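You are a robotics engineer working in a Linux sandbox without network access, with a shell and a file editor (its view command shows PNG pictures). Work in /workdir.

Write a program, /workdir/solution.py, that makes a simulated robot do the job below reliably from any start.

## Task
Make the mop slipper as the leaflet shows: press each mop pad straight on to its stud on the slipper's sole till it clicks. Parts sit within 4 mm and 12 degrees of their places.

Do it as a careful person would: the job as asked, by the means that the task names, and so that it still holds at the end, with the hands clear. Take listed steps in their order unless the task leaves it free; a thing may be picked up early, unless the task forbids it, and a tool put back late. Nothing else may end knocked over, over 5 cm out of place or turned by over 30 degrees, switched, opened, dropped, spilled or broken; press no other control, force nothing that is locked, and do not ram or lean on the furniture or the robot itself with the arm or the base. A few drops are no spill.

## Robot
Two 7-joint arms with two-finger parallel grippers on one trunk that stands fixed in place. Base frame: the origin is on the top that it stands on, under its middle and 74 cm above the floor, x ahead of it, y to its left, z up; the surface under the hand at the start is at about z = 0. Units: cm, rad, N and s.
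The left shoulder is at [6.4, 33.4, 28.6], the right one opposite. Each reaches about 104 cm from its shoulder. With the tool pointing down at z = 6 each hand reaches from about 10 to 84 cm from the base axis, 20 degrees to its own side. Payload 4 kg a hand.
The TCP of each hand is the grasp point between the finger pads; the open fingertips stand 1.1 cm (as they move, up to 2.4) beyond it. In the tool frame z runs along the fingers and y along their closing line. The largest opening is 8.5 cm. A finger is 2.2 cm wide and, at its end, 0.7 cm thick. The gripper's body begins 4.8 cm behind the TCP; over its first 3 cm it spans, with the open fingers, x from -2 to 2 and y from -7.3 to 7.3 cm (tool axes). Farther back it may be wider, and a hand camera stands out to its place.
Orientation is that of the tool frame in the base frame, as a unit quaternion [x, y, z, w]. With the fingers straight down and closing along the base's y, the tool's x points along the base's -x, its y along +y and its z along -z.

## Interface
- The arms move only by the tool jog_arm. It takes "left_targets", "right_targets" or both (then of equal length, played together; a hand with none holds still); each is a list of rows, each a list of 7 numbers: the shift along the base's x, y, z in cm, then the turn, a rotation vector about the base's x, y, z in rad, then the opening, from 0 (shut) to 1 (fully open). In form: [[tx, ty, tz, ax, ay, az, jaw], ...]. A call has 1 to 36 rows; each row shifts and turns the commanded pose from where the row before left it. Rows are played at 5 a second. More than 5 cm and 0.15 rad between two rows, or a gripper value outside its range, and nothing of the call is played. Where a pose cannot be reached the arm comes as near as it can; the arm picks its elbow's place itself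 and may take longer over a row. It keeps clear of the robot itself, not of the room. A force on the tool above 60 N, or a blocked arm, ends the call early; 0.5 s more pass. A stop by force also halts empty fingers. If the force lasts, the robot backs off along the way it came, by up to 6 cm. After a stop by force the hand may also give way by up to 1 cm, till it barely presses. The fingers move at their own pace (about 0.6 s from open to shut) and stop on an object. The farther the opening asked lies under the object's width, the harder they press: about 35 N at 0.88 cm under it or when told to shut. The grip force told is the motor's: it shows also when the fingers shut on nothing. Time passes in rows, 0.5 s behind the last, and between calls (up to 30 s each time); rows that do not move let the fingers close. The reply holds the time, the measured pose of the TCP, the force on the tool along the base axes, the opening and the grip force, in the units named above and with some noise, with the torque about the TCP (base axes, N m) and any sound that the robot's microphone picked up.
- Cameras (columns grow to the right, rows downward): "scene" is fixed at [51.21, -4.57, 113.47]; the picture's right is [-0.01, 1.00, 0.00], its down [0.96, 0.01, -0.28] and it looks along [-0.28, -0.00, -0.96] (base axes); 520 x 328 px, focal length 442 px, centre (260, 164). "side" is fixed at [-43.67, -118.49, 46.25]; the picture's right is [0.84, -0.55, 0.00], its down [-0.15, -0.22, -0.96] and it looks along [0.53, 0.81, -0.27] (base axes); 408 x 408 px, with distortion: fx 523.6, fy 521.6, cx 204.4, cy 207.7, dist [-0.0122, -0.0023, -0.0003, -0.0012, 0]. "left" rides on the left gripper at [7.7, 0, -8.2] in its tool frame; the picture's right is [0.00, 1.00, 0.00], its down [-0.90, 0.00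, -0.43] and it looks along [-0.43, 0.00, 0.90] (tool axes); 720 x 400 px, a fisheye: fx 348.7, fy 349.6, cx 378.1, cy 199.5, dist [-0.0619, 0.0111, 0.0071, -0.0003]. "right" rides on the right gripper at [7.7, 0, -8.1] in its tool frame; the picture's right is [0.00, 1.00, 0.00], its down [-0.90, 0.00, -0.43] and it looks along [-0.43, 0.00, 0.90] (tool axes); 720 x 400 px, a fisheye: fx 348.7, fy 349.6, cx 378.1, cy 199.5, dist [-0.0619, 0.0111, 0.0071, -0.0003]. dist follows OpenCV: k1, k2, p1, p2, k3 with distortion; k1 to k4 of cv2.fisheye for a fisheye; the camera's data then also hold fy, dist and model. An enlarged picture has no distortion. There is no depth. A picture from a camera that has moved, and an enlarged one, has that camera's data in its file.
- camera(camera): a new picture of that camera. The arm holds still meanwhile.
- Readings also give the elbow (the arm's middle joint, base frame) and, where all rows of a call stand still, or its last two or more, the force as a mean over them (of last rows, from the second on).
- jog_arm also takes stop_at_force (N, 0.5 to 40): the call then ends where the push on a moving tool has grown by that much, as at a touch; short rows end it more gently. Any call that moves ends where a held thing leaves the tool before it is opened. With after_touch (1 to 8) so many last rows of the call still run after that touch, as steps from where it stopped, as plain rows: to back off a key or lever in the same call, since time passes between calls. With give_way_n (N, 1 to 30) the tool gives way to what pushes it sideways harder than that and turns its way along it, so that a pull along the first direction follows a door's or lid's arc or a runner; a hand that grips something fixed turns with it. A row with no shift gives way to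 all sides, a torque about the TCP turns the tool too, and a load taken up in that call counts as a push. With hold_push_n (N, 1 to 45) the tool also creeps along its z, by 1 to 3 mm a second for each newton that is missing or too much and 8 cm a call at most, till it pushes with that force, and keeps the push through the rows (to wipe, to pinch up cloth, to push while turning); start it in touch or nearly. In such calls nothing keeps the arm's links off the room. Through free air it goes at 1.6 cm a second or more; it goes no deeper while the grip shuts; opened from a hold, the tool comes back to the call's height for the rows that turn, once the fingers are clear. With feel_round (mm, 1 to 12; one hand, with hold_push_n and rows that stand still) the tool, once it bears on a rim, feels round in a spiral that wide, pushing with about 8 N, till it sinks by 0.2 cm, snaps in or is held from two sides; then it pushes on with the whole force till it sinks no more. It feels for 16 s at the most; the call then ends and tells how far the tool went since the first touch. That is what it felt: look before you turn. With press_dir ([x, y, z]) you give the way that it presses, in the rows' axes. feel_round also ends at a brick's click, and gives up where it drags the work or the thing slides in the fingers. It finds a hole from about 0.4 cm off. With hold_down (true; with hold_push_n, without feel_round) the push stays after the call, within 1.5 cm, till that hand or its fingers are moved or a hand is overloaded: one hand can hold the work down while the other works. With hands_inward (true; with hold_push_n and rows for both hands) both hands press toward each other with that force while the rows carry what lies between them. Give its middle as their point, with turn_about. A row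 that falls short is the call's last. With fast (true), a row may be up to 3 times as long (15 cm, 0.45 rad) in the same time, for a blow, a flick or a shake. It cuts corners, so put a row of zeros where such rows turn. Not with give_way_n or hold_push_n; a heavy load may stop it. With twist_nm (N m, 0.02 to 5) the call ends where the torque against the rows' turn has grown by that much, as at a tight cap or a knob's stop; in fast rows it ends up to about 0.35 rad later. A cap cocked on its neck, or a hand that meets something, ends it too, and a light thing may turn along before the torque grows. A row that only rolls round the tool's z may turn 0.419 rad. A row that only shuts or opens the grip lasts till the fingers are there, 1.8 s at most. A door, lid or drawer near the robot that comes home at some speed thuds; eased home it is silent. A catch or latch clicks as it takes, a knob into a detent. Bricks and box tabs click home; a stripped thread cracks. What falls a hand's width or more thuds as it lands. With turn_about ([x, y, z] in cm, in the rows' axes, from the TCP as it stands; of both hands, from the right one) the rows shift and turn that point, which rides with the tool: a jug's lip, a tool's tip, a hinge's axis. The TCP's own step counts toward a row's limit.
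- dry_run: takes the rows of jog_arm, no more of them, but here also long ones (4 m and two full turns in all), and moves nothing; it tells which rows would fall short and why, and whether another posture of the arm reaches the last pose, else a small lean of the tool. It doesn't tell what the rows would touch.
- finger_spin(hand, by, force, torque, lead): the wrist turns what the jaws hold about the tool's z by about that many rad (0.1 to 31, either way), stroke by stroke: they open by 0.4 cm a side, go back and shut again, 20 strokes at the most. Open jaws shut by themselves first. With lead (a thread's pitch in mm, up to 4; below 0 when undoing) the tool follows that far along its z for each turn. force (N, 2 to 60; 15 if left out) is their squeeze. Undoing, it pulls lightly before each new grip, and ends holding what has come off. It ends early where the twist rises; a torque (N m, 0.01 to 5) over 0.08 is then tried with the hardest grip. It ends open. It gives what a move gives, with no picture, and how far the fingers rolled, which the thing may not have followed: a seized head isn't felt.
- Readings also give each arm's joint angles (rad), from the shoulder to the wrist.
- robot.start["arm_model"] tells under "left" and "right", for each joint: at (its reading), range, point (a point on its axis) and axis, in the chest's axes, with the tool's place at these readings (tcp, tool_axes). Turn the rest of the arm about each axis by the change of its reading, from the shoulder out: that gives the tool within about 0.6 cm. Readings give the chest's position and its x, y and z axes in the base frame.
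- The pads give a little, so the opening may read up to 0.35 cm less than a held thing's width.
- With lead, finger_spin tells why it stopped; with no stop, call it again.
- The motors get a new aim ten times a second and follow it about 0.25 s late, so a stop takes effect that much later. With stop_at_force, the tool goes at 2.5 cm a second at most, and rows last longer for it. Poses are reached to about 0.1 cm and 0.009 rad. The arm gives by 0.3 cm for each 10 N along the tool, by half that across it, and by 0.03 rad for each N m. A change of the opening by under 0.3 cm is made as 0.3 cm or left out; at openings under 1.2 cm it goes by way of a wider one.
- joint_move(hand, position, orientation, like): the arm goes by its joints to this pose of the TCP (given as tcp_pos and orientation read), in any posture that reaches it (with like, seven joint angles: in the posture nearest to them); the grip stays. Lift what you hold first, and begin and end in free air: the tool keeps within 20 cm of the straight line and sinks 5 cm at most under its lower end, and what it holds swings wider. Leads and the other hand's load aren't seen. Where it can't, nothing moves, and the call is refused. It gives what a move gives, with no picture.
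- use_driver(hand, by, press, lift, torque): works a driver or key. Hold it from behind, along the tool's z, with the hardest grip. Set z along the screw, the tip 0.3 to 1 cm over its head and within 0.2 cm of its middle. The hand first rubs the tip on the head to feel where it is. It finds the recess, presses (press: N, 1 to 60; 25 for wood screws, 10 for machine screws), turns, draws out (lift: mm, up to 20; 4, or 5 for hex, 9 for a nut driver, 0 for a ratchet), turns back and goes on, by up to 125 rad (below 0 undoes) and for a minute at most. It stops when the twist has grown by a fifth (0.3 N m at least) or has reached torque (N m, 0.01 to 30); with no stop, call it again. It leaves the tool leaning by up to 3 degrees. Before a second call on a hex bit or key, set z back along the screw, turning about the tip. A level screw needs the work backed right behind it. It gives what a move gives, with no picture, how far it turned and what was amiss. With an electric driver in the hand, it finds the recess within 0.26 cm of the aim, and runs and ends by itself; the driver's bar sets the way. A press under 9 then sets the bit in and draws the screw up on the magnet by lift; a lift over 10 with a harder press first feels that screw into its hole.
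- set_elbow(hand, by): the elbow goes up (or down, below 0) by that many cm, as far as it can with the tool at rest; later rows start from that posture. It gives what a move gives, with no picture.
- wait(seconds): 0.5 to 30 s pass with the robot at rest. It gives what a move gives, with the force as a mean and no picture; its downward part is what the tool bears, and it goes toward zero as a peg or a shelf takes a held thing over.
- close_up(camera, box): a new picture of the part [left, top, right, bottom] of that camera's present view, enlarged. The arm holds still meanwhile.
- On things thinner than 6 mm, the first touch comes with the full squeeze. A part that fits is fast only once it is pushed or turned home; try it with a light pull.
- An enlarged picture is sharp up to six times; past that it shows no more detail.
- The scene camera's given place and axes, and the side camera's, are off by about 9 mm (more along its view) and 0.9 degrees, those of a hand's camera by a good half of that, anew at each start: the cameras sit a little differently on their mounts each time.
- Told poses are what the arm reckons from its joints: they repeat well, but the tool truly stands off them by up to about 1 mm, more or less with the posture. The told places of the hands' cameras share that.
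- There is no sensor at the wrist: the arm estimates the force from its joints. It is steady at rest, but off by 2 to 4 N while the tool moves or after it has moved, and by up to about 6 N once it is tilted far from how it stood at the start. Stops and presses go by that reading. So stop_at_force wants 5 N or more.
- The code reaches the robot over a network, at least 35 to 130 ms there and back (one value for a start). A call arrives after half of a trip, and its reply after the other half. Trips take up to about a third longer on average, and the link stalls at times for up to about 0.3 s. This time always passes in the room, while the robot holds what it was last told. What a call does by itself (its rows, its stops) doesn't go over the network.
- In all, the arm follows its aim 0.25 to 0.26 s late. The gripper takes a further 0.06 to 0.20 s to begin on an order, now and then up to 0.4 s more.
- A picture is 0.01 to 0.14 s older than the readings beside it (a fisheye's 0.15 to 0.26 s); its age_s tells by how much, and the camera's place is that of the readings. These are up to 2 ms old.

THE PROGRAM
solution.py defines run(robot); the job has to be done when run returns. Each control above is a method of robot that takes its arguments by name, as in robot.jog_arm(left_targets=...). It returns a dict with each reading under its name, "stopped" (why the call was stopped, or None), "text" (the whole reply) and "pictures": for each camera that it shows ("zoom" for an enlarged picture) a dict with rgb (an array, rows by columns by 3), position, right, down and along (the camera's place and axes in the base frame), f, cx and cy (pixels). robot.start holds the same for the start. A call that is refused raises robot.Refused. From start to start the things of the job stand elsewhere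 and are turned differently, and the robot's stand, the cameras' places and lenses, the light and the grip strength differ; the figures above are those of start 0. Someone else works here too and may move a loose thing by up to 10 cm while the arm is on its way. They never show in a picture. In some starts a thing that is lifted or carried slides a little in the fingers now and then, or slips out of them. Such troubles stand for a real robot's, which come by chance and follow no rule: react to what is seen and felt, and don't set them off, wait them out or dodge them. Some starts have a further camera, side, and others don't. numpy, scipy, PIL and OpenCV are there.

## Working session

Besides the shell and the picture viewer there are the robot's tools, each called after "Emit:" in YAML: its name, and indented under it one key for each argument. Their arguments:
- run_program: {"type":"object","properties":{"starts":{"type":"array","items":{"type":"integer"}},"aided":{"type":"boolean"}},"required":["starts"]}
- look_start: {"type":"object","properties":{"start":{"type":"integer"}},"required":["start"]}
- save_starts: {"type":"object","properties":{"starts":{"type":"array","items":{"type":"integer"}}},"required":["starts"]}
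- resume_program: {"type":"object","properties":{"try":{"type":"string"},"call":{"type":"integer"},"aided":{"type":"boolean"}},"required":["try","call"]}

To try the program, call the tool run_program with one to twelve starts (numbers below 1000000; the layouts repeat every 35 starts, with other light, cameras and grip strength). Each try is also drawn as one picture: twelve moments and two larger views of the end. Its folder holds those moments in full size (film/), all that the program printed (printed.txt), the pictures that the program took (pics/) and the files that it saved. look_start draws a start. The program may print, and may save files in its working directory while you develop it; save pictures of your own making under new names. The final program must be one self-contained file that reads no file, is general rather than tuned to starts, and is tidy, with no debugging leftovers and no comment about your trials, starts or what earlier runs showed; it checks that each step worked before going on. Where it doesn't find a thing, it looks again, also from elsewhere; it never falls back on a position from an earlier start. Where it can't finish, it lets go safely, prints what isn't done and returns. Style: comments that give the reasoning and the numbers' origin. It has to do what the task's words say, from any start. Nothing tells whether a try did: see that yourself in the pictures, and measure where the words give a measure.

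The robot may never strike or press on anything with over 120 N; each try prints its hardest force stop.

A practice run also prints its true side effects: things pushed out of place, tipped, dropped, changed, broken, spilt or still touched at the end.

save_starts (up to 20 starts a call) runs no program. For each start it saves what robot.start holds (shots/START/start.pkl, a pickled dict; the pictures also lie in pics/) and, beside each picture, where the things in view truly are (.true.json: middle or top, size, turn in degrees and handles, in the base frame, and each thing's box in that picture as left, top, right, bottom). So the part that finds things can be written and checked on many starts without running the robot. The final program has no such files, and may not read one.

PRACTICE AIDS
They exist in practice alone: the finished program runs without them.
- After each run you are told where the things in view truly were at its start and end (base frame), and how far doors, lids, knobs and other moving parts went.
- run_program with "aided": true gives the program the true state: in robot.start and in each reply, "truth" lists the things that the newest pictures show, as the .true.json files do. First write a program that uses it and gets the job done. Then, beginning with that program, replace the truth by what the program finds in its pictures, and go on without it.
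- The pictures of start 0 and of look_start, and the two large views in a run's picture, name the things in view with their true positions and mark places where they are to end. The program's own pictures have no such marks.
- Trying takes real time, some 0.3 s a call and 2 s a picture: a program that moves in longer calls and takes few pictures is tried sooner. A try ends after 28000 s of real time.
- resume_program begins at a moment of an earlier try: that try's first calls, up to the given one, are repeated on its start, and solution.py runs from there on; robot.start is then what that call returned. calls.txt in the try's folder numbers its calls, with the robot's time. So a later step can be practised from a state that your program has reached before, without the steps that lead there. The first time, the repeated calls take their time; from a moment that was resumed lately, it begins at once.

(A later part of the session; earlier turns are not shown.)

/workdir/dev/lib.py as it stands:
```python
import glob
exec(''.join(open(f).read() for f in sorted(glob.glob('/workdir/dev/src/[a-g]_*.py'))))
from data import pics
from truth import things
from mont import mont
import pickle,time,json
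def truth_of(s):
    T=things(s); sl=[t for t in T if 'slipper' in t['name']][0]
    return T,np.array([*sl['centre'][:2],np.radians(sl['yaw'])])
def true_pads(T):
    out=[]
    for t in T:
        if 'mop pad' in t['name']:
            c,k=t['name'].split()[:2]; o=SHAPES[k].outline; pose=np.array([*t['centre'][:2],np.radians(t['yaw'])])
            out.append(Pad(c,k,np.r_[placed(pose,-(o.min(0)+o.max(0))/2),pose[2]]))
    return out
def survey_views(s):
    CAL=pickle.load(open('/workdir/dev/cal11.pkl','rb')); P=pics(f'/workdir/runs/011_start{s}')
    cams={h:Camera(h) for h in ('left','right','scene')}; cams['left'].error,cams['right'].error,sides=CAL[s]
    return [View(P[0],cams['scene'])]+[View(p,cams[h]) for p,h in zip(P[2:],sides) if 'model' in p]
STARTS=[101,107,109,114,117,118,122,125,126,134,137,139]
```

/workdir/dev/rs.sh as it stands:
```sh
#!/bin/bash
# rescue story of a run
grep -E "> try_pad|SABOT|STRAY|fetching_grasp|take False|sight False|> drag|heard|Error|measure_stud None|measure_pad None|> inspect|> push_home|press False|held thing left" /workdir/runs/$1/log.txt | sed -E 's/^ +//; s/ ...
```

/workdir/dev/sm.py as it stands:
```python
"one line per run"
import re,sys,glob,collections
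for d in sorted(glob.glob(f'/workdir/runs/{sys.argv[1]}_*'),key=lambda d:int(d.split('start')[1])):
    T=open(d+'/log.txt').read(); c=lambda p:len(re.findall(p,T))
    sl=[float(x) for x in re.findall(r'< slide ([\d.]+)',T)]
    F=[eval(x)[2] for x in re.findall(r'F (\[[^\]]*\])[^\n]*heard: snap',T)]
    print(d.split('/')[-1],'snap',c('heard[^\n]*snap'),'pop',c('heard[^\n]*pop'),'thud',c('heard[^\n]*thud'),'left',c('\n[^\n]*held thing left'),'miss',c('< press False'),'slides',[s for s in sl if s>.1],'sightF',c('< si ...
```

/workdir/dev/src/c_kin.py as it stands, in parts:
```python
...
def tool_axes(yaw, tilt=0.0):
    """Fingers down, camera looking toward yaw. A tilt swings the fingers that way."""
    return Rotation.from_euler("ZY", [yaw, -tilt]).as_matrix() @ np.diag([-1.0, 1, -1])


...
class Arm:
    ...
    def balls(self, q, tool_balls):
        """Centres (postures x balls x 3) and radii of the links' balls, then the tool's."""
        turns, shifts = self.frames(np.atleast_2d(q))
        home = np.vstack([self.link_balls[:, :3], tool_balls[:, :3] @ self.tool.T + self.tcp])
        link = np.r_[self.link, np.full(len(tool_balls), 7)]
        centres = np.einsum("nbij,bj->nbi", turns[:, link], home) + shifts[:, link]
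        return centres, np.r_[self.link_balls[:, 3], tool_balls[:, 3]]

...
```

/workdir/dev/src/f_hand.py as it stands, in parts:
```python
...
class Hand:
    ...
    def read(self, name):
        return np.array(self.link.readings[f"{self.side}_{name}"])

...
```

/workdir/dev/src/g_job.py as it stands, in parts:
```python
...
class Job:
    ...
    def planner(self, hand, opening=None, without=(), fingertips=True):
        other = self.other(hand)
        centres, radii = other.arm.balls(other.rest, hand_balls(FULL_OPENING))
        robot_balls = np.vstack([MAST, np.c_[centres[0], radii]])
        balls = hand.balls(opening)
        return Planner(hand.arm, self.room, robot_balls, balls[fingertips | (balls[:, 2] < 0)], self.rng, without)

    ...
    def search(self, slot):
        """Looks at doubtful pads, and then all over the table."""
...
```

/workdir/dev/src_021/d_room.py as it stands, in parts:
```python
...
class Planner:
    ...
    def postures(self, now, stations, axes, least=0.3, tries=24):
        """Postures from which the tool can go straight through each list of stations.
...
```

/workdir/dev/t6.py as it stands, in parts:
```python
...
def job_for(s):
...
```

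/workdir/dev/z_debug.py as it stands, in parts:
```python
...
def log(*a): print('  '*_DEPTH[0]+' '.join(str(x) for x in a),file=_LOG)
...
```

Emit:
run_program:
  starts: [210,211,212,214,215,216,217,220,228,236,239,240]

```text
start 210: the program ran to its end; ended at 789 s after 478 calls; force stops 0; side effects: none; picture: runs/026_start210/film.png
truly, at the start (base frame, cm): teal heel mop pad middle [26.6, 36.1, 1.3], turned 38.0 degrees; red long mop pad middle [8.7, -4.1, 1.3], turned -14.0 degrees; teal square mop pad middle [18.3, -25.4, 1.3], turned -56.0 degrees; red square mop pad middle [19.7, 3.9, 1.3], turned -145.0 degrees; red square mop pad middle [19.6, -37.5, 1.3], turned -67.0 degrees; teal square mop pad middle [36.2, 37.2, 1.3], turned 48.0 degrees; teal square mop pad middle [41.6, -44.0, 1.3], turned 133.0 degrees; red square mop pad middle [18.6, -53.7, 1.3], turned -158.0 degrees; red toe mop pad middle [42.2, -18.0, 1.3], turned 178.0 degrees; leaflet middle [59.8, -10.9, 13.3], turned -96.0 degrees; studded slipper middle [29.9, -6.5, 4.9], turned -96.0 degrees; grey denim patch middle [37.0, -72.4, 1.9], turned -116.0 degrees; dark denim patch middle [26.1, -71.0, 1.9], turned -74.0 degrees
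truly, at the end (base frame, cm): teal heel mop pad middle [31.0, 4.7, 9.5], turned -95.0 degrees; red long mop pad middle [30.5, 0.0, 9.5], turned -95.0 degrees; teal square mop pad middle [27.3, -8.7, 9.5], turned -6.0 degrees; red square mop pad middle [27.8, -4.2, 9.5], turned -96.0 degrees; red square mop pad middle [31.8, -9.1, 9.5], turned -6.0 degrees; teal square mop pad middle [32.3, -4.7, 9.5], turned -7.0 degrees; teal square mop pad middle [31.3, -13.6, 9.5], turned 173.0 degrees; red square mop pad middle [26.9, -13.2, 9.5], turned -96.0 degrees; red toe mop pad middle [29.1, -18.1, 9.5], turned -97.0 degrees

start 211: the program ran to its end; ended at 535 s after 333 calls; force stops 0; side effects: none; picture: runs/026_start211/film.png
truly, at the start (base frame, cm): teal heel mop pad middle [21.8, 13.4, 1.3], turned -103.0 degrees; red long mop pad middle [21.3, -11.6, 1.3], turned 163.0 degrees; teal square mop pad middle [46.9, 10.6, 1.3], turned 84.0 degrees; red square mop pad middle [33.7, 14.3, 1.3], turned 139.0 degrees; red square mop pad middle [71.0, 3.1, 1.3], turned 70.0 degrees; teal square mop pad middle [6.3, -15.3, 1.3], turned 11.0 degrees; teal square mop pad middle [57.7, -13.9, 1.3], turned -78.0 degrees; red square mop pad middle [65.5, -11.7, 1.3], turned -72.0 degrees; red toe mop pad middle [77.5, -15.5, 1.3], turned -114.0 degrees; studded slipper middle [41.7, -0.7, 4.9], turned -1.0 degrees; leaflet middle [46.4, 30.8, 13.3], turned 0.0 degrees
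truly, at the end (base frame, cm): teal heel mop pad middle [30.5, -0.7, 9.5], turned 0.0 degrees; red long mop pad middle [35.2, -0.8, 9.5], turned 179.0 degrees; teal square mop pad middle [39.7, 1.4, 9.5], turned 89.0 degrees; red square mop pad middle [39.6, -3.1, 9.5], turned 89.0 degrees; red square mop pad middle [48.6, -3.3, 9.5], turned -1.0 degrees; teal square mop pad middle [48.7, 1.2, 9.5], turned 89.0 degrees; teal square mop pad middle [44.1, -3.2, 9.5], turned -91.0 degrees; red square mop pad middle [44.2, 1.3, 9.5], turned -2.0 degrees; red toe mop pad middle [53.3, -0.6, 9.5], turned -1.0 degrees

start 212: the program ran to its end; ended at 831 s after 494 calls; force stops 0; side effects: none; picture: runs/026_start212/film.png
truly, at the start (base frame, cm): teal heel mop pad middle [11.6, -20.5, 1.3], turned 12.0 degrees; red long mop pad middle [-12.7, 20.5, 1.3], turned 151.0 degrees; teal square mop pad middle [27.7, -44.0, 1.3], turned -11.0 degrees; red square mop pad middle [20.2, 12.4, 1.3], turned -169.0 degrees; red square mop pad middle [54.2, -8.5, 1.3], turned 45.0 degrees; teal square mop pad middle [-0.8, -10.0, 1.3], turned 113.0 degrees; teal square mop pad middle [46.7, -25.9, 1.3], turned -152.0 degrees; red square mop pad middle [39.2, -6.9, 1.3], turned 147.0 degrees; red toe mop pad middle [52.2, -33.2, 1.3], turned -56.0 degrees; studded slipper middle [23.0, -8.3, 4.9], turned -44.0 degrees; leaflet middle [35.1, 20.2, 13.3], turned -42.0 degrees; grey denim patch middle [63.7, -58.3, 1.9], turned -56.0 degrees
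truly, at the end (base frame, cm): teal heel mop pad middle [14.8, -0.7, 9.5], turned -43.0 degrees; red long mop pad middle [18.2, -3.9, 9.5], turned 137.0 degrees; teal square mop pad middle [29.5, -11.6, 9.5], turned -43.0 degrees; red square mop pad middle [26.2, -8.5, 9.5], turned 136.0 degrees; red square mop pad middle [26.4, -14.8, 9.5], turned 46.0 degrees; teal square mop pad middle [23.1, -11.7, 9.5], turned 136.0 degrees; teal square mop pad middle [23.0, -5.4, 9.5], turned -134.0 degrees; red square mop pad middle [19.9, -8.6, 9.5], turned 136.0 degrees; red toe mop pad middle [31.7, -16.0, 9.5], turned -44.0 degrees

start 214: the program ran to its end; ended at 554 s after 356 calls; force stops 0; side effects: none; picture: runs/026_start214/film.png
truly, at the start (base frame, cm): teal heel mop pad middle [40.3, 29.6, 1.3], turned -171.0 degrees; red long mop pad middle [22.8, 37.9, 1.3], turned 66.0 degrees; teal square mop pad middle [16.7, -35.7, 1.3], turned 20.0 degrees; red square mop pad middle [18.2, 18.2, 1.3], turned -67.0 degrees; red square mop pad middle [11.2, -11.4, 1.3], turned 23.0 degrees; teal square mop pad middle [9.1, -2.0, 1.3], turned -152.0 degrees; teal square mop pad middle [35.8, -56.1, 1.3], turned -80.0 degrees; red square mop pad middle [35.8, -28.8, 1.3], turned -104.0 degrees; red toe mop pad middle [37.7, -17.1, 1.3], turned -131.0 degrees; leaflet middle [57.2, -2.5, 13.3], turned -91.0 degrees; studded slipper middle [25.8, -6.2, 4.9], turned -93.0 degrees; grey denim patch middle [36.3, -71.7, 1.9], turned -113.0 degrees
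truly, at the end (base frame, cm): teal heel mop pad middle [26.2, 5.0, 9.5], turned -92.0 degrees; red long mop pad middle [26.0, 0.4, 9.5], turned 87.0 degrees; teal square mop pad middle [27.6, -13.2, 9.5], turned 177.0 degrees; red square mop pad middle [23.5, -4.0, 9.5], turned -94.0 degrees; red square mop pad middle [23.1, -13.0, 9.5], turned 87.0 degrees; teal square mop pad middle [23.3, -8.5, 9.5], turned 87.0 degrees; teal square mop pad middle [28.0, -4.2, 9.5], turned -3.0 degrees; red square mop pad middle [27.8, -8.7, 9.5], turned -93.0 degrees; red toe mop pad middle [25.6, -17.8, 9.5], turned -92.0 degrees

start 215: the program ran to its end; ended at 620 s after 416 calls; force stops 0; side effects: none; picture: runs/026_start215/film.png
truly, at the start (base frame, cm): teal heel mop pad middle [18.2, 42.9, 1.3], turned 153.0 degrees; red long mop pad middle [46.2, 52.4, 1.3], turned 43.0 degrees; teal square mop pad middle [38.7, -28.9, 1.3], turned 135.0 degrees; red square mop pad middle [37.0, 28.3, 1.3], turned 169.0 degrees; red square mop pad middle [16.1, 1.5, 1.3], turned 163.0 degrees; teal square mop pad middle [43.0, 40.1, 1.3], turned 156.0 degrees; teal square mop pad middle [23.3, -17.3, 1.3], turned -78.0 degrees; red square mop pad middle [39.4, -17.4, 1.3], turned -103.0 degrees; red toe mop pad middle [17.2, -32.2, 1.3], turned 153.0 degrees; leaflet middle [57.3, 13.9, 13.3], turned -91.0 degrees; studded slipper middle [28.5, 8.4, 4.9], turned -93.0 degrees; grey denim patch middle [38.6, -57.2, 1.9], turned -113.0 degrees; dark denim patch middle [27.6, -56.3, 1.9], turned -71.0 degrees; grey denim patch middle [16.8, -55.1, 1.9], turned -105.0 degrees
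truly, at the end (base frame, cm): teal heel mop pad middle [29.0, 19.6, 9.5], turned -92.0 degrees; red long mop pad middle [28.7, 14.9, 9.5], turned -93.0 degrees; teal square mop pad middle [30.2, 1.3, 9.5], turned 176.0 degrees; red square mop pad middle [30.4, 5.8, 9.5], turned 87.0 degrees; red square mop pad middle [26.2, 10.6, 9.5], turned 176.0 degrees; teal square mop pad middle [30.7, 10.3, 9.5], turned 87.0 degrees; teal square mop pad middle [25.9, 6.1, 9.5], turned -94.0 degrees; red square mop pad middle [25.7, 1.6, 9.5], turned -94.0 degrees; red toe mop pad middle [17.2, -32.2, 1.3], turned 153.0 degrees
Stopped: the red toe pad for the stud at (10.8, 0.49) didn't go on
Not done: the red toe pad for the stud at (10.8, 0.49)

start 216: the program ran to its end; ended at 755 s after 463 calls; force stops 0; side effects: none; picture: runs/026_start216/film.png
truly, at the start (base frame, cm): teal heel mop pad middle [20.3, 16.1, 1.3], turned -70.0 degrees; red long mop pad middle [13.9, -4.2, 1.3], turned -61.0 degrees; teal square mop pad middle [75.5, 15.5, 1.3], turned -14.0 degrees; red square mop pad middle [27.7, -1.2, 1.3], turned 86.0 degrees; red square mop pad middle [74.4, -29.9, 1.3], turned -140.0 degrees; teal square mop pad middle [41.3, 5.4, 1.3], turned 73.0 degrees; teal square mop pad middle [74.4, 0.9, 1.3], turned 114.0 degrees; red square mop pad middle [56.0, -29.7, 1.3], turned 152.0 degrees; red toe mop pad middle [62.8, 7.5, 1.3], turned 20.0 degrees; studded slipper middle [48.9, -5.0, 4.9], turned -3.0 degrees; leaflet middle [49.6, 25.8, 13.3], turned -4.0 degrees
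truly, at the end (base frame, cm): teal heel mop pad middle [37.6, -4.6, 9.5], turned -2.0 degrees; red long mop pad middle [42.3, -4.9, 9.5], turned 177.0 degrees; teal square mop pad middle [51.2, -7.6, 9.5], turned -93.0 degrees; red square mop pad middle [55.7, -7.8, 9.5], turned 177.0 degrees; red square mop pad middle [51.4, -3.1, 9.5], turned -93.0 degrees; teal square mop pad middle [46.9, -2.8, 9.5], turned -94.0 degrees; teal square mop pad middle [55.9, -3.3, 9.5], turned 87.0 degrees; red square mop pad middle [46.7, -7.3, 9.5], turned 177.0 degrees; red toe mop pad middle [60.5, -5.3, 9.5], turned -3.0 degrees

start 217: the program ran to its end; ended at 610 s after 387 calls; force stops 0; side effects: none; picture: runs/026_start217/film.png
truly, at the start (base frame, cm): teal heel mop pad middle [14.7, 13.4, 1.3], turned -157.0 degrees; red long mop pad middle [30.8, 50.3, 1.3], turned -139.0 degrees; teal square mop pad middle [58.5, -12.0, 1.3], turned -55.0 degrees; red square mop pad middle [33.8, 28.1, 1.3], turned -113.0 degrees; red square mop pad middle [28.4, -42.9, 1.3], turned 91.0 degrees; teal square mop pad middle [35.2, 38.3, 1.3], turned -44.0 degrees; teal square mop pad middle [28.8, -15.8, 1.3], turned 70.0 degrees; red square mop pad middle [39.4, -14.6, 1.3], turned 97.0 degrees; red toe mop pad middle [18.6, -2.0, 1.3], turned -147.0 degrees; leaflet middle [57.3, 16.7, 13.3], turned -84.0 degrees; studded slipper middle [30.7, 7.0, 4.9], turned -86.0 degrees
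truly, at the end (base frame, cm): teal heel mop pad middle [29.8, 18.2, 9.5], turned -86.0 degrees; red long mop pad middle [30.1, 13.5, 9.5], turned 95.0 degrees; teal square mop pad middle [33.4, 0.2, 9.5], turned -87.0 degrees; red square mop pad middle [28.2, 8.9, 9.5], turned -173.0 degrees; red square mop pad middle [28.9, -0.1, 9.5], turned 93.0 degrees; teal square mop pad middle [32.7, 9.2, 9.5], turned -86.0 degrees; teal square mop pad middle [28.5, 4.4, 9.5], turned 94.0 degrees; red square mop pad middle [33.0, 4.7, 9.5], turned 94.0 degrees; red toe mop pad middle [31.9, -4.6, 9.5], turned -88.0 degrees

start 220: the program ran to its end; ended at 928 s after 533 calls; force stops 0; side effects: none; picture: runs/026_start220/film.png
truly, at the start (base frame, cm): teal heel mop pad middle [40.5, 25.6, 1.3], turned 37.0 degrees; red long mop pad middle [39.2, 45.7, 1.3], turned 16.0 degrees; teal square mop pad middle [30.6, -5.1, 1.3], turned -6.0 degrees; red square mop pad middle [19.9, 39.1, 1.3], turned 115.0 degrees; red square mop pad middle [41.1, -3.4, 1.3], turned 157.0 degrees; teal square mop pad middle [28.5, 53.6, 1.3], turned 23.0 degrees; teal square mop pad middle [33.6, -26.3, 1.3], turned 114.0 degrees; red square mop pad middle [50.1, -9.0, 1.3], turned -43.0 degrees; red toe mop pad middle [42.5, 13.7, 1.3], turned -62.0 degrees; leaflet middle [58.4, 24.4, 13.3], turned -83.0 degrees; studded slipper middle [28.6, 19.5, 4.9], turned -84.0 degrees
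truly, at the end (base frame, cm): teal heel mop pad middle [27.1, 30.6, 9.5], turned -84.0 degrees; red long mop pad middle [27.7, 26.0, 9.5], turned -83.0 degrees; teal square mop pad middle [26.5, 16.8, 9.5], turned 7.0 degrees; red square mop pad middle [27.0, 12.3, 9.5], turned 97.0 degrees; red square mop pad middle [26.0, 21.2, 9.5], turned -173.0 degrees; teal square mop pad middle [31.5, 12.8, 9.5], turned -83.0 degrees; teal square mop pad middle [30.5, 21.8, 9.5], turned -174.0 degrees; red square mop pad middle [31.0, 17.3, 9.5], turned 6.0 degrees; red toe mop pad middle [30.3, 8.0, 9.5], turned -84.0 degrees

start 228: the program ran to its end; ended at 558 s after 330 calls; force stops 0; side effects: none; picture: runs/026_start228/film.png
truly, at the start (base frame, cm): teal heel mop pad middle [30.2, 49.3, 1.3], turned 176.0 degrees; red long mop pad middle [11.7, 44.2, 1.3], turned -132.0 degrees; teal square mop pad middle [20.7, -20.0, 1.3], turned -167.0 degrees; red square mop pad middle [35.0, 69.9, 1.3], turned 73.0 degrees; red square mop pad middle [20.1, -9.8, 1.3], turned -18.0 degrees; teal square mop pad middle [50.6, 39.0, 1.3], turned 29.0 degrees; teal square mop pad middle [20.2, 11.9, 1.3], turned -148.0 degrees; red square mop pad middle [32.9, -19.8, 1.3], turned 26.0 degrees; red toe mop pad middle [33.3, -9.8, 1.3], turned -80.0 degrees; studded slipper middle [31.6, 17.4, 4.9], turned -91.0 degrees; leaflet middle [59.7, 7.6, 13.3], turned -85.0 degrees
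truly, at the end (base frame, cm): teal heel mop pad middle [31.7, 28.7, 9.5], turned -91.0 degrees; red long mop pad middle [31.6, 24.0, 9.5], turned -91.0 degrees; teal square mop pad middle [29.2, 15.0, 9.5], turned 179.0 degrees; red square mop pad middle [29.1, 10.5, 9.5], turned -91.0 degrees; red square mop pad middle [33.7, 15.0, 9.5], turned -1.0 degrees; teal square mop pad middle [33.6, 10.5, 9.5], turned -1.0 degrees; teal square mop pad middle [33.8, 19.5, 9.5], turned 179.0 degrees; red square mop pad middle [29.3, 19.5, 9.5], turned -1.0 degrees; red toe mop pad middle [31.8, 5.8, 9.5], turned -91.0 degrees

start 236: the program ran to its end; ended at 605 s after 374 calls; force stops 0; side effects: none; picture: runs/026_start236/film.png
truly, at the start (base frame, cm): teal heel mop pad middle [46.3, 33.0, 1.3], turned -35.0 degrees; red long mop pad middle [24.6, 47.1, 1.3], turned 50.0 degrees; teal square mop pad middle [36.7, -12.1, 1.3], turned 170.0 degrees; red square mop pad middle [36.8, 4.1, 1.3], turned 30.0 degrees; red square mop pad middle [32.2, -45.6, 1.3], turned 91.0 degrees; teal square mop pad middle [14.0, 19.1, 1.3], turned -51.0 degrees; teal square mop pad middle [37.2, -21.7, 1.3], turned -30.0 degrees; red square mop pad middle [29.7, -32.1, 1.3], turned -95.0 degrees; red toe mop pad middle [22.3, -39.7, 1.3], turned -86.0 degrees; grey denim patch middle [42.3, -67.1, 1.9], turned -106.0 degrees; leaflet middle [52.7, 1.6, 13.3], turned -88.0 degrees; dark denim patch middle [31.4, -67.5, 1.9], turned -65.0 degrees; pale denim patch middle [43.3, -78.6, 1.9], turned -73.0 degrees; dark denim patch middle [32.1, -79.5, 1.9], turned -91.0 degrees; grey denim patch middle [20.5, -67.5, 1.9], turned -98.0 degrees; studded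 slipper middle [24.7, -3.2, 4.9], turned -87.0 degrees
truly, at the end (base frame, cm): teal heel mop pad middle [23.9, 8.1, 9.5], turned -86.0 degrees; red long mop pad middle [24.2, 3.4, 9.5], turned -86.0 degrees; teal square mop pad middle [26.7, -1.0, 9.5], turned -176.0 degrees; red square mop pad middle [22.2, -1.2, 9.5], turned 3.0 degrees; red square mop pad middle [22.7, -10.2, 9.5], turned -177.0 degrees; teal square mop pad middle [27.2, -10.0, 9.5], turned -87.0 degrees; teal square mop pad middle [22.5, -5.7, 9.5], turned 3.0 degrees; red square mop pad middle [27.0, -5.5, 9.5], turned -86.0 degrees; red toe mop pad middle [25.8, -14.7, 9.5], turned -86.0 degrees

start 239: the program ran to its end; ended at 664 s after 409 calls; force stops 0; side effects: none; picture: runs/026_start239/film.png
truly, at the start (base frame, cm): teal heel mop pad middle [30.8, -19.8, 1.3], turned 169.0 degrees; red long mop pad middle [8.2, 17.7, 1.3], turned -6.0 degrees; teal square mop pad middle [87.8, -5.3, 1.3], turned -29.0 degrees; red square mop pad middle [29.8, 13.7, 1.3], turned -147.0 degrees; red square mop pad middle [68.5, -19.5, 1.3], turned -13.0 degrees; teal square mop pad middle [21.3, 1.8, 1.3], turned 146.0 degrees; teal square mop pad middle [69.9, -8.9, 1.3], turned -92.0 degrees; red square mop pad middle [65.6, 14.5, 1.3], turned 100.0 degrees; red toe mop pad middle [51.1, 14.0, 1.3], turned 104.0 degrees; studded slipper middle [48.4, -0.1, 4.9], turned 4.0 degrees; leaflet middle [46.8, 30.8, 13.3], turned 4.0 degrees
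truly, at the end (base frame, cm): teal heel mop pad middle [37.2, -1.1, 9.5], turned 5.0 degrees; red long mop pad middle [41.9, -0.7, 9.5], turned -176.0 degrees; teal square mop pad middle [55.2, 2.5, 9.5], turned 4.0 degrees; red square mop pad middle [46.5, -2.6, 9.5], turned -176.0 degrees; red square mop pad middle [50.7, 2.2, 9.5], turned 4.0 degrees; teal square mop pad middle [46.2, 1.8, 9.5], turned 94.0 degrees; teal square mop pad middle [51.0, -2.3, 9.5], turned -85.0 degrees; red square mop pad middle [55.5, -2.0, 9.5], turned 94.0 degrees; red toe mop pad middle [59.9, 1.1, 9.5], turned 3.0 degrees

start 240: the program ran to its end; ended at 586 s after 375 calls; force stops 0; side effects: none; picture: runs/026_start240/film.png
truly, at the start (base frame, cm): teal heel mop pad middle [22.9, 43.1, 1.3], turned 62.0 degrees; red long mop pad middle [44.2, 48.9, 1.3], turned 161.0 degrees; teal square mop pad middle [15.5, -12.3, 1.3], turned -48.0 degrees; red square mop pad middle [41.9, 59.7, 1.3], turned 34.0 degrees; red square mop pad middle [34.0, -26.5, 1.3], turned -176.0 degrees; teal square mop pad middle [39.8, 33.9, 1.3], turned 86.0 degrees; teal square mop pad middle [31.7, -13.0, 1.3], turned 163.0 degrees; red square mop pad middle [46.1, -0.7, 1.3], turned -123.0 degrees; red toe mop pad middle [46.9, 18.4, 1.3], turned -8.0 degrees; leaflet middle [62.7, 7.3, 13.3], turned -98.0 degrees; studded slipper middle [31.8, 12.6, 4.9], turned -96.0 degrees
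truly, at the end (base frame, cm): teal heel mop pad middle [32.7, 23.8, 9.5], turned -95.0 degrees; red long mop pad middle [32.3, 19.1, 9.5], turned 85.0 degrees; teal square mop pad middle [29.2, 10.4, 9.5], turned -6.0 degrees; red square mop pad middle [33.7, 10.0, 9.5], turned -96.0 degrees; red square mop pad middle [28.8, 5.9, 9.5], turned 174.0 degrees; teal square mop pad middle [34.1, 14.4, 9.5], turned -6.0 degrees; teal square mop pad middle [33.3, 5.5, 9.5], turned 174.0 degrees; red square mop pad middle [29.6, 14.9, 9.5], turned -95.0 degrees; red toe mop pad middle [31.1, 1.0, 9.5], turned -95.0 degrees
```

```bash
cd /workdir/dev; python3 sm.py 026 | cut -c10-220; L=../runs/026_start215/log.txt; awk '/> try_pad  8/{c++} c>=1 && c<=2' $L | cut -c1-230 | head -50
```

```text
210 snap 9 pop 0 thud 0 left 1 miss 0 slides [0.2, 0.23, 0.26] sightF 0 takeF 0 stray 4 drag 0 unmeasured 0 setdown 6 search 0 refused 0 nostud 0 Fmax 24.1 after [] 
211 snap 9 pop 0 thud 0 left 0 miss 0 slides [] sightF 0 takeF 0 stray 0 drag 0 unmeasured 0 setdown 1 search 0 refused 0 nostud 0 Fmax 23.1 after [] 
212 snap 9 pop 0 thud 2 left 3 miss 0 slides [0.32, 0.3] sightF 0 takeF 1 stray 5 drag 0 unmeasured 0 setdown 4 search 0 refused 1 nostud 0 Fmax 23.4 after [] 
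214 snap 9 pop 0 thud 0 left 0 miss 0 slides [] sightF 0 takeF 0 stray 0 drag 0 unmeasured 0 setdown 3 search 0 refused 0 nostud 0 Fmax 23.5 after [] 
215 snap 8 pop 0 thud 0 left 0 miss 0 slides [0.13, 0.28] sightF 1 takeF 1 stray 2 drag 0 unmeasured 0 setdown 2 search 0 refused 36 nostud 0 Fmax 23.2 after [('8.58', '0.28')] Stopped: the red toe pad for the s
 the
216 snap 9 pop 0 thud 1 left 2 miss 0 slides [] sightF 0 takeF 0 stray 4 drag 0 unmeasured 0 setdown 3 search 0 refused 0 nostud 0 Fmax 21.5 after [] 
217 snap 9 pop 0 thud 0 left 2 miss 0 slides [] sightF 0 takeF 1 stray 3 drag 1 unmeasured 0 setdown 1 search 0 refused 0 nostud 0 Fmax 22.0 after [] 
220 snap 10 pop 1 thud 3 left 4 miss 0 slides [0.22] sightF 0 takeF 1 stray 7 drag 0 unmeasured 0 setdown 4 search 0 refused 0 nostud 0 Fmax 22.4 after [] 
228 snap 9 pop 0 thud 0 left 0 miss 0 slides [] sightF 0 takeF 0 stray 0 drag 0 unmeasured 0 setdown 1 search 0 refused 0 nostud 0 Fmax 23.6 after [] 
236 snap 9 pop 0 thud 0 left 0 miss 0 slides [0.15] sightF 0 takeF 0 stray 1 drag 0 unmeasured 0 setdown 3 search 0 refused 0 nostud 0 Fmax 24.9 after [] 
239 snap 9 pop 0 thud 0 left 0 miss 1 slides [] sightF 0 takeF 1 stray 1 drag 0 unmeasured 0 setdown 1 search 0 refused 4 nostud 0 Fmax 21.7 after [('8.56', '0.00')] 
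240 snap 10 pop 1 thud 1 left 1 miss 2 slides [] sightF 0 takeF 0 stray 1 drag 0 unmeasured 0 setdown 1 search 0 refused 0 nostud 0 Fmax 21.2 after [] 
> try_pad  8
  < mounting_grasp G[left red toe (17.88 -32.38 154.3) b0.26 y[-1.0, 0.0, 0.0] z[0.0, 0.0, -1.0] s0.7 a0.0 mount c7.8] 
  #351 jog l 572.9 [25.7, 1.6, 19.43] F [0.8, -0.5, 0.3] w 5.45 0.1  
  #352 joint_move REFUSED it found no way there; nothing moved [ 17.2 -32.3  13.2]
  #353 joi l 575.9 [25.27, -17.35, 18.32] F [-0.6, 0.0, -0.3] w 5.45 0.1  
  #354 joint_move REFUSED it found no way there; nothing moved [ 17.2 -32.3  13.2]
  #355 joi l 577.5 [22.05, -25.56, 16.19] F [0.4, -2.1, 0.7] w 5.45 0.1  
  #356 joint_move REFUSED it found no way there; nothing moved [ 17.2 -32.3  13.2]
< try_pad None 
> try_pad  8
  < mounting_grasp G[left red toe (17.88 -32.38 154.3) b0.26 y[-1.0, 0.0, 0.0] z[0.0, 0.0, -1.0] s0.7 a0.0 mount c6.1] 
  #357 jog l 578.8 [22.04, -25.54, 16.23] F [0.5, -2.1, 0.3] w 5.45 0.0  
  #358 joint_move REFUSED it found no way there; nothing moved [ 17.2 -32.3  13.2]
  #359 joi l 580.0 [20.07, -29.01, 14.75] F [0.1, -0.2, 0.0] w 5.45 0.1  
  #360 joint_move REFUSED it found no way there; nothing moved [ 17.2 -32.3  13.2]
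  #361 joi l 581.0 [18.79, -30.6, 13.99] F [1.2, -0.9, 0.8] w 5.45 0.0  
  #362 joint_move REFUSED it found no way there; nothing moved [ 17.2 -32.3  13.2]
< try_pad None 
```

```bash
cd /workdir/dev; L=../runs/026_start215/log.txt; grep -E "#(3[6-9][0-9]|4[01][0-9]) joi " $L | cut -c1-60 | tail -8; cat > t16.py <<'E'
from t6 import *
J=job_for(5); h=J.hands[0]; pl=J.planner(h,5.45)
for p in [(18.79,-30.6,13.99),(18,-31.4,13.6),(17.2,-32.3,13.2),(17.2,-32.3,4.2)]:
    ax=tool_axes(np.radians(154.3)+np.pi/2)
    _,q,c=pl.postures(h.joints,[[p]],[ax],least=-5); q=q[np.argmin(c)]
    ce,r=h.arm.balls(q,pl.tool_balls); D=cdist(ce[0],pl.robot_balls[:,:3])-r[:,None]-pl.robot_balls[:,3]; i,j=np.unravel_index(D.argmin(),D.shape)
    print(p,D.min().round(2),pl.link[i],ce[0][i].round(1),r[i],pl.robot_balls[j].round(1))
print(J.hands[1].arm.foot)
E
python3 t16.py; grep -h -B2 -A3 REFUSED ../runs/026_start239/log.txt ../runs/026_start212/log.txt | cut -c1-150
```

```text
  #392 joi l 595.0 [17.53, -32.02, 13.36] F [0.4, -2.0, 2.1]
  #397 joi l 597.2 [17.53, -32.02, 13.36] F [0.4, -2.0, 2.2]
  #402 joi l 599.4 [17.53, -32.02, 13.36] F [0.5, -1.9, 2.2]
  #407 joi l 601.6 [17.53, -32.02, 13.36] F [0.5, -1.9, 2.3]
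  #412 joi l 603.7 [17.54, -32.02, 13.36] F [0.2, -1.9, 2.3]
  #414 joi l 609.7 [49.33, -2.27, 33.47] F [-1.0, -1.6, -1.1
  #415 joi l 614.7 [49.67, 48.41, 41.38] F [0.5, -3.3, 1.0] 
  #416 joi l 619.7 [12.06, 67.96, 46.08] F [-0.1, -2.6, 1.2]
(18.79, -30.6, 13.99) 2.26 7 [ 18.8 -30.6  29. ] 4.0 [  7.7 -32.7  28.6   5. ]
(18, -31.4, 13.6) 1.35 7 [ 18.  -31.4  28.6] 4.0 [  7.7 -32.7  28.6   5. ]
(17.2, -32.3, 13.2) 0.48 7 [ 17.2 -32.3  28.2] 4.0 [  7.7 -32.7  28.6   5. ]
(17.2, -32.3, 4.2) 0.58 7 [ 12.1 -29.8  11.5] 1.5 [  6.  -33.   10.2   4.9]
[  6.   -33.01   0.  ]
  > set_down  right 6
    < mounting_grasp G[right teal square (57.00 -16.00 90.0) b0.30 y[-0.0, -1.0, 0.0] z[0.0, 0.0, -1.0] s0.7 a0.0 mount c2.7] 
    #277 joint_move REFUSED it found no way there; nothing moved [52.3  1.3 56. ]
    #278 joint_move REFUSED it found no way there; nothing moved [70.7 -4.3 27.1]
    #279 joi r 433.5 [76.38, -5.61, 13.27] F [1.2, -0.4, -1.0] w 3.2 28.8  
    #280 joi r 435.4 [70.7, -4.23, 27.11] F [1.3, 1.0, -1.7] w 3.2 29.4  
    #281 joi r 439.3 [52.28, 1.33, 55.98] F [0.5, 1.8, -1.5] w 3.2 29.3  
--
  > mount  left 8
    #363 joi l 576.7 [78.81, 9.63, 24.93] F [1.4, -0.2, 0.7] w 3.56 30.2  
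    #364 joint_move REFUSED it found no way there; nothing moved [ 81.8 -12.   35.9]
    #365 joi l 578.6 [83.85, -0.57, 32.57] F [0.1, 0.2, 1.0] w 3.56 30.0  
    #366 joi l 580.3 [81.81, -11.93, 35.94] F [1.3, -1.2, 1.6] w 3.56 29.9  
    #367 joint_move REFUSED it found no way there; nothing moved [60.3 -5.3 17.4]
    #368 joi l 583.5 [67.85, -21.31, 26.92] F [-0.6, -1.1, 0.0] w 3.56 29.9  
    #369 joi l 586.2 [60.26, -5.21, 17.38] F [0.7, 0.1, 0.3] w 3.56 30.0  
    #370 jog l 587.0 [60.27, -5.24, 17.4] F [0.8, 0.1, 0.4] w 3.56 30.0  
--
  > mount  left 0
    #61 joi l 110.0 [28.63, -35.99, 23.46] F [1.7, 0.8, -2.4] w 3.52 31.2  
    #62 joint_move REFUSED it found no way there; nothing moved [ 23.3 -28.6  23.1]
    #63 joi l 112.1 [25.6, -36.68, 25.84] F [2.1, 1.2, -0.4] w 3.52 31.7  
    #64 joi l 114.1 [23.32, -28.57, 23.09] F [3.1, -0.3, -2.4] w 3.52 31.4  
    #65 joi l 116.4 [10.2, -5.17, 17.42] F [0.3, -1.8, -1.5] w 3.52 32.0  
```

```bash
cd /workdir/dev; for s in 220 240; do echo == $s; grep -B7 -A3 "heard[^]]*pop" ../runs/026_start$s/log.txt | cut -c1-190; done; ./rs.sh 026_start240 130 | awk '/thud/{p=1} p' | head -20;  ./rs.sh 026_start217 130 | grep -B4 -A4 "> drag"
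```

```text
== 220
      #255 jog r 444.6 [25.91, 21.33, 12.51] F [-1.3, -3.2, 10.1] w 3.15 33.6  
      #256 jog r 445.6 [25.92, 21.33, 12.5] F [-1.7, -4.5, 13.2] w 3.15 33.8  
      #257 jog r 446.6 [25.92, 21.34, 12.5] F [-2.1, -5.6, 16.4] w 3.15 33.9  
      #258 jog r 447.6 [25.93, 21.34, 12.49] F [-2.6, -6.6, 19.4] w 3.15 33.6  
      #259 jog r 448.6 [25.89, 21.29, 12.41] F [-2.8, -7.8, 22.2] w 3.15 34.1 ['heard: snap'] 
      #260 jog r 449.4 [25.89, 21.28, 12.42] F [0.8, 1.1, -1.5] w 3.15 33.9  
    < press True 
    #261 jog r 451.2 [25.89, 21.31, 12.47] F [0.8, 0.0, -0.8] w 3.51 0.2 ['heard: pop'] 
    #262 jog r 453.2 [25.86, 21.27, 19.43] F [0.1, -2.6, -0.7] w 3.51 0.1  
  < mount True 
< try_pad None 
== 240
      #186 jog l 304.8 [29.69, 14.82, 12.56] F [-1.6, 0.9, 0.7] w 3.16 31.6 ["stopped in row 8 (left hand): the force on the tool changed by as much as was asked; the commanded pose now lies
      #187 jog l 305.7 [29.69, 14.81, 12.55] F [-2.2, 1.4, 4.8] w 3.16 31.6  
      #188 jog l 306.7 [29.7, 14.8, 12.53] F [-3.2, 2.1, 10.2] w 3.16 31.7  
      #189 jog l 307.6 [29.7, 14.79, 12.52] F [-3.9, 2.9, 15.5] w 3.16 31.4  
      #190 jog l 308.5 [29.63, 14.82, 12.43] F [-5.6, 3.1, 18.8] w 3.16 31.9 ['heard: snap'] 
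      #191 jog l 309.3 [29.64, 14.82, 12.44] F [-1.2, 0.2, 0.0] w 3.16 32.3  
    < press True 
    #192 jog l 311.1 [29.7, 14.82, 12.57] F [-1.5, 0.9, 4.8] w 3.56 0.3 ['heard: pop'] 
    #193 jog l 313.0 [29.62, 14.82, 19.41] F [-1.9, 1.4, 0.9] w 3.56 0.0  
  < mount True 
< try_pad None 
> try_pad  3
#173 LEFT
< STRAY 2 4 red square y4 MID [28.1,9.7,9.8] TILT 8 None TRUE []
< fetching_grasp None 
> drag  red square y4 MID [28.1,9.7,9.8] TILT 8 [0.07,-1.2]
< STRAY 3 4 red square y7 MID [28.2,8.9,9.6] TILT 2 None TRUE []
> push_home  red square (28.21 8.82 -86.6) b0.00 48
> try_pad  4
> try_pad  5
```

```bash
cd /workdir/dev; cat > rel.py <<'E'
import re,glob,sys,collections,numpy as np
R=collections.defaultdict(list)
for f in sorted(sum([glob.glob(f'/workdir/runs/{a}_*/log.txt') for a in sys.argv[1:]],[])):
    L=open(f).read().split('\n'); n=None
    for i,l in enumerate(L):
        m=re.search(r'> mount  \w+ (\d)',l)
        if m: n=int(m[1])
        if '< press True' in l and 'w 0.0' not in L[i-1]:
            g=lambda l:(lambda m:(np.array(eval(m[1])),np.array(eval(m[2])),float(m[3])))(re.search(r'(\[[^\]]*\]) F (\[[^\]]*\]) w ([\d.]+)',l))
            j=i+1
            while ' jog ' not in L[j]: j+=1
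            a,b=g(L[i-1]),g(L[j]); R[n].append((round(b[0][2]-a[0][2],2),round(np.hypot(*(b[0]-a[0])[:2]),2),round(b[2]-a[2],2),a[0][2],'POP' if 'pop' in L[j] else ''))
for n in sorted(R):
    A=np.array([r[:4] for r in R[n]]); print(n,len(A),'z',A[:,3].mean().round(2),A[:,3].std().round(2),'dw',A[:,2].min(),A[:,2].max(),[tuple(float(x) if not isinstance(x,str) else x for x in r) for r in R[n] if r[0]>0.035 or r[4]])
E
python3 rel.py 026 025 021 018; for s in 220 240; do grep -E "> push_home|heard" ../runs/026_start$s/log.txt | grep -A4 pop | cut -c1-100; done
```

```text
0 32 z 12.42 0.06 dw 0.31 0.41 [(0.11, 0.07, 0.37, 12.38, ''), (0.04, 0.08, 0.35, 12.43, ''), (0.08, 0.02, 0.36, 12.4, ''), (0.1, 0.11, 0.35, 12.38, ''), (0.08, 0.01, 0.36, 12.42, ''), (0.04, 0.06, 0.39, 12.37, ''), (0.06, 0.1, 0.37, 12.45, ''), (0.07, 0.04, 0.33, 12.5, ''), (0.07, 0.03, 0.33, 12.34, ''), (0.11, 0.02, 0.36, 12.46, '')]
1 30 z 12.42 0.03 dw 0.26 0.42 [(0.08, 0.13, 0.36, 12.41, ''), (0.06, 0.01, 0.35, 12.44, ''), (0.11, 0.0, 0.36, 12.41, ''), (0.12, 0.04, 0.36, 12.41, ''), (0.12, 0.09, 0.32, 12.43, ''), (0.05, 0.07, 0.26, 12.41, ''), (0.06, 0.05, 0.42, 12.41, ''), (0.04, 0.05, 0.35, 12.46, ''), (0.11, 0.07, 0.36, 12.38, ''), (0.12, 0.03, 0.36, 12.43, ''), (0.12, 0.01, 0.37, 12.39, '')]
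2 31 z 12.43 0.03 dw 0.35 0.4 [(0.07, 0.02, 0.36, 12.39, ''), (0.13, 0.01, 0.37, 12.46, ''), (0.06, 0.05, 0.37, 12.42, ''), (0.04, 0.09, 0.36, 12.36, ''), (0.06, 0.03, 0.39, 12.42, '')]
3 29 z 12.42 0.03 dw 0.35 0.4 [(0.1, 0.03, 0.36, 12.42, ''), (0.12, 0.04, 0.36, 12.43, ''), (0.11, 0.02, 0.35, 12.41, ''), (0.04, 0.11, 0.35, 12.45, ''), (0.06, 0.07, 0.36, 12.44, ''), (0.05, 0.1, 0.35, 12.44, ''), (0.1, 0.0, 0.37, 12.42, ''), (0.05, 0.03, 0.36, 12.42, 'POP'), (0.04, 0.03, 0.39, 12.44, ''), (0.06, 0.05, 0.39, 12.4, ''), (0.13, 0.06, 0.4, 12.44, 'POP')]
4 28 z 12.44 0.09 dw 0.34 0.42 [(0.07, 0.05, 0.39, 12.43, ''), (0.05, 0.02, 0.4, 12.42, ''), (0.05, 0.07, 0.38, 12.47, ''), (0.05, 0.03, 0.39, 12.44, ''), (0.04, 0.06, 0.38, 12.46, ''), (0.08, 0.0, 0.38, 12.42, ''), (0.04, 0.06, 0.36, 12.48, ''), (0.08, 0.04, 0.36, 12.46, '')]
5 26 z 12.43 0.06 dw 0.34 0.42 [(0.07, 0.04, 0.36, 12.69, ''), (0.09, 0.01, 0.4, 12.41, ''), (0.1, 0.09, 0.35, 12.53, ''), (0.1, 0.02, 0.36, 12.43, ''), (0.04, 0.08, 0.38, 12.45, ''), (0.12, 0.01, 0.42, 12.37, ''), (0.11, 0.01, 0.36, 12.41, ''), (0.05, 0.12, 0.38, 12.45, ''), (0.04, 0.01, 0.42, 12.45, '')]
6 26 z 12.41 0.04 dw 0.35 0.4 [(0.08, 0.06, 0.38, 12.42, ''), (0.07, 0.05, 0.38, 12.42, ''), (0.05, 0.09, 0.38, 12.34, ''), (0.1, 0.03, 0.4, 12.44, ''), (0.06, 0.04, 0.37, 12.45, ''), (0.08, 0.04, 0.36, 12.37, '')]
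7 27 z 12.41 0.04 dw 0.34 0.42 [(0.07, 0.02, 0.36, 12.41, ''), (0.07, 0.09, 0.36, 12.41, ''), (0.09, 0.12, 0.36, 12.44, ''), (0.04, 0.1, 0.37, 12.34, ''), (0.11, 0.02, 0.36, 12.35, ''), (0.15, 0.01, 0.38, 12.38, ''), (0.11, 0.02, 0.35, 12.46, ''), (0.1, 0.02, 0.42, 12.38, '')]
8 25 z 12.42 0.04 dw 0.33 0.42 [(0.04, 0.01, 0.36, 12.44, ''), (0.07, 0.13, 0.4, 12.41, ''), (0.1, 0.01, 0.41, 12.42, ''), (0.06, 0.05, 0.36, 12.41, ''), (0.09, 0.02, 0.4, 12.43, ''), (0.04, 0.04, 0.4, 12.42, ''), (0.09, 0.02, 0.41, 12.48, ''), (0.13, 0.01, 0.42, 12.33, '')]
    #261 jog r 451.2 [25.89, 21.31, 12.47] F [0.8, 0.0, -0.8] w 3.51 0.2 ['heard: pop'] 
> push_home  red square (25.97 21.36 -83.7) b0.00 29.10
    #272 jog l 481.1 [26.02, 21.32, 13.2] F [-1.2, 4.0, 19.7] w 0.0 24.2 ['heard: snap'] 
    #289 joi l 508.9 [41.19, 5.85, 17.35] F [2.0, 1.6, 1.3] w 0.0 25.7 ['heard: thud', 'stopped (lef
      #327 jog l 565.1 [30.98, 17.3, 12.4] F [-0.4, 1.2, 21.6] w 3.15 33.8 ['heard: snap'] 
    #192 jog l 311.1 [29.7, 14.82, 12.57] F [-1.5, 0.9, 4.8] w 3.56 0.3 ['heard: pop'] 
> push_home  red square (29.63 14.75 -95.6) b0.00 27.80
> push_home  teal square (34.11 14.31 -95.6) b0.00 27.80
> push_home  red long (32.31 19.01 -95.6) b0.00 27.80
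    #224 jog l 360.5 [32.27, 19.0, 13.2] F [-5.1, 1.9, 18.8] w 0.0 21.9 ['heard: snap'] 
```

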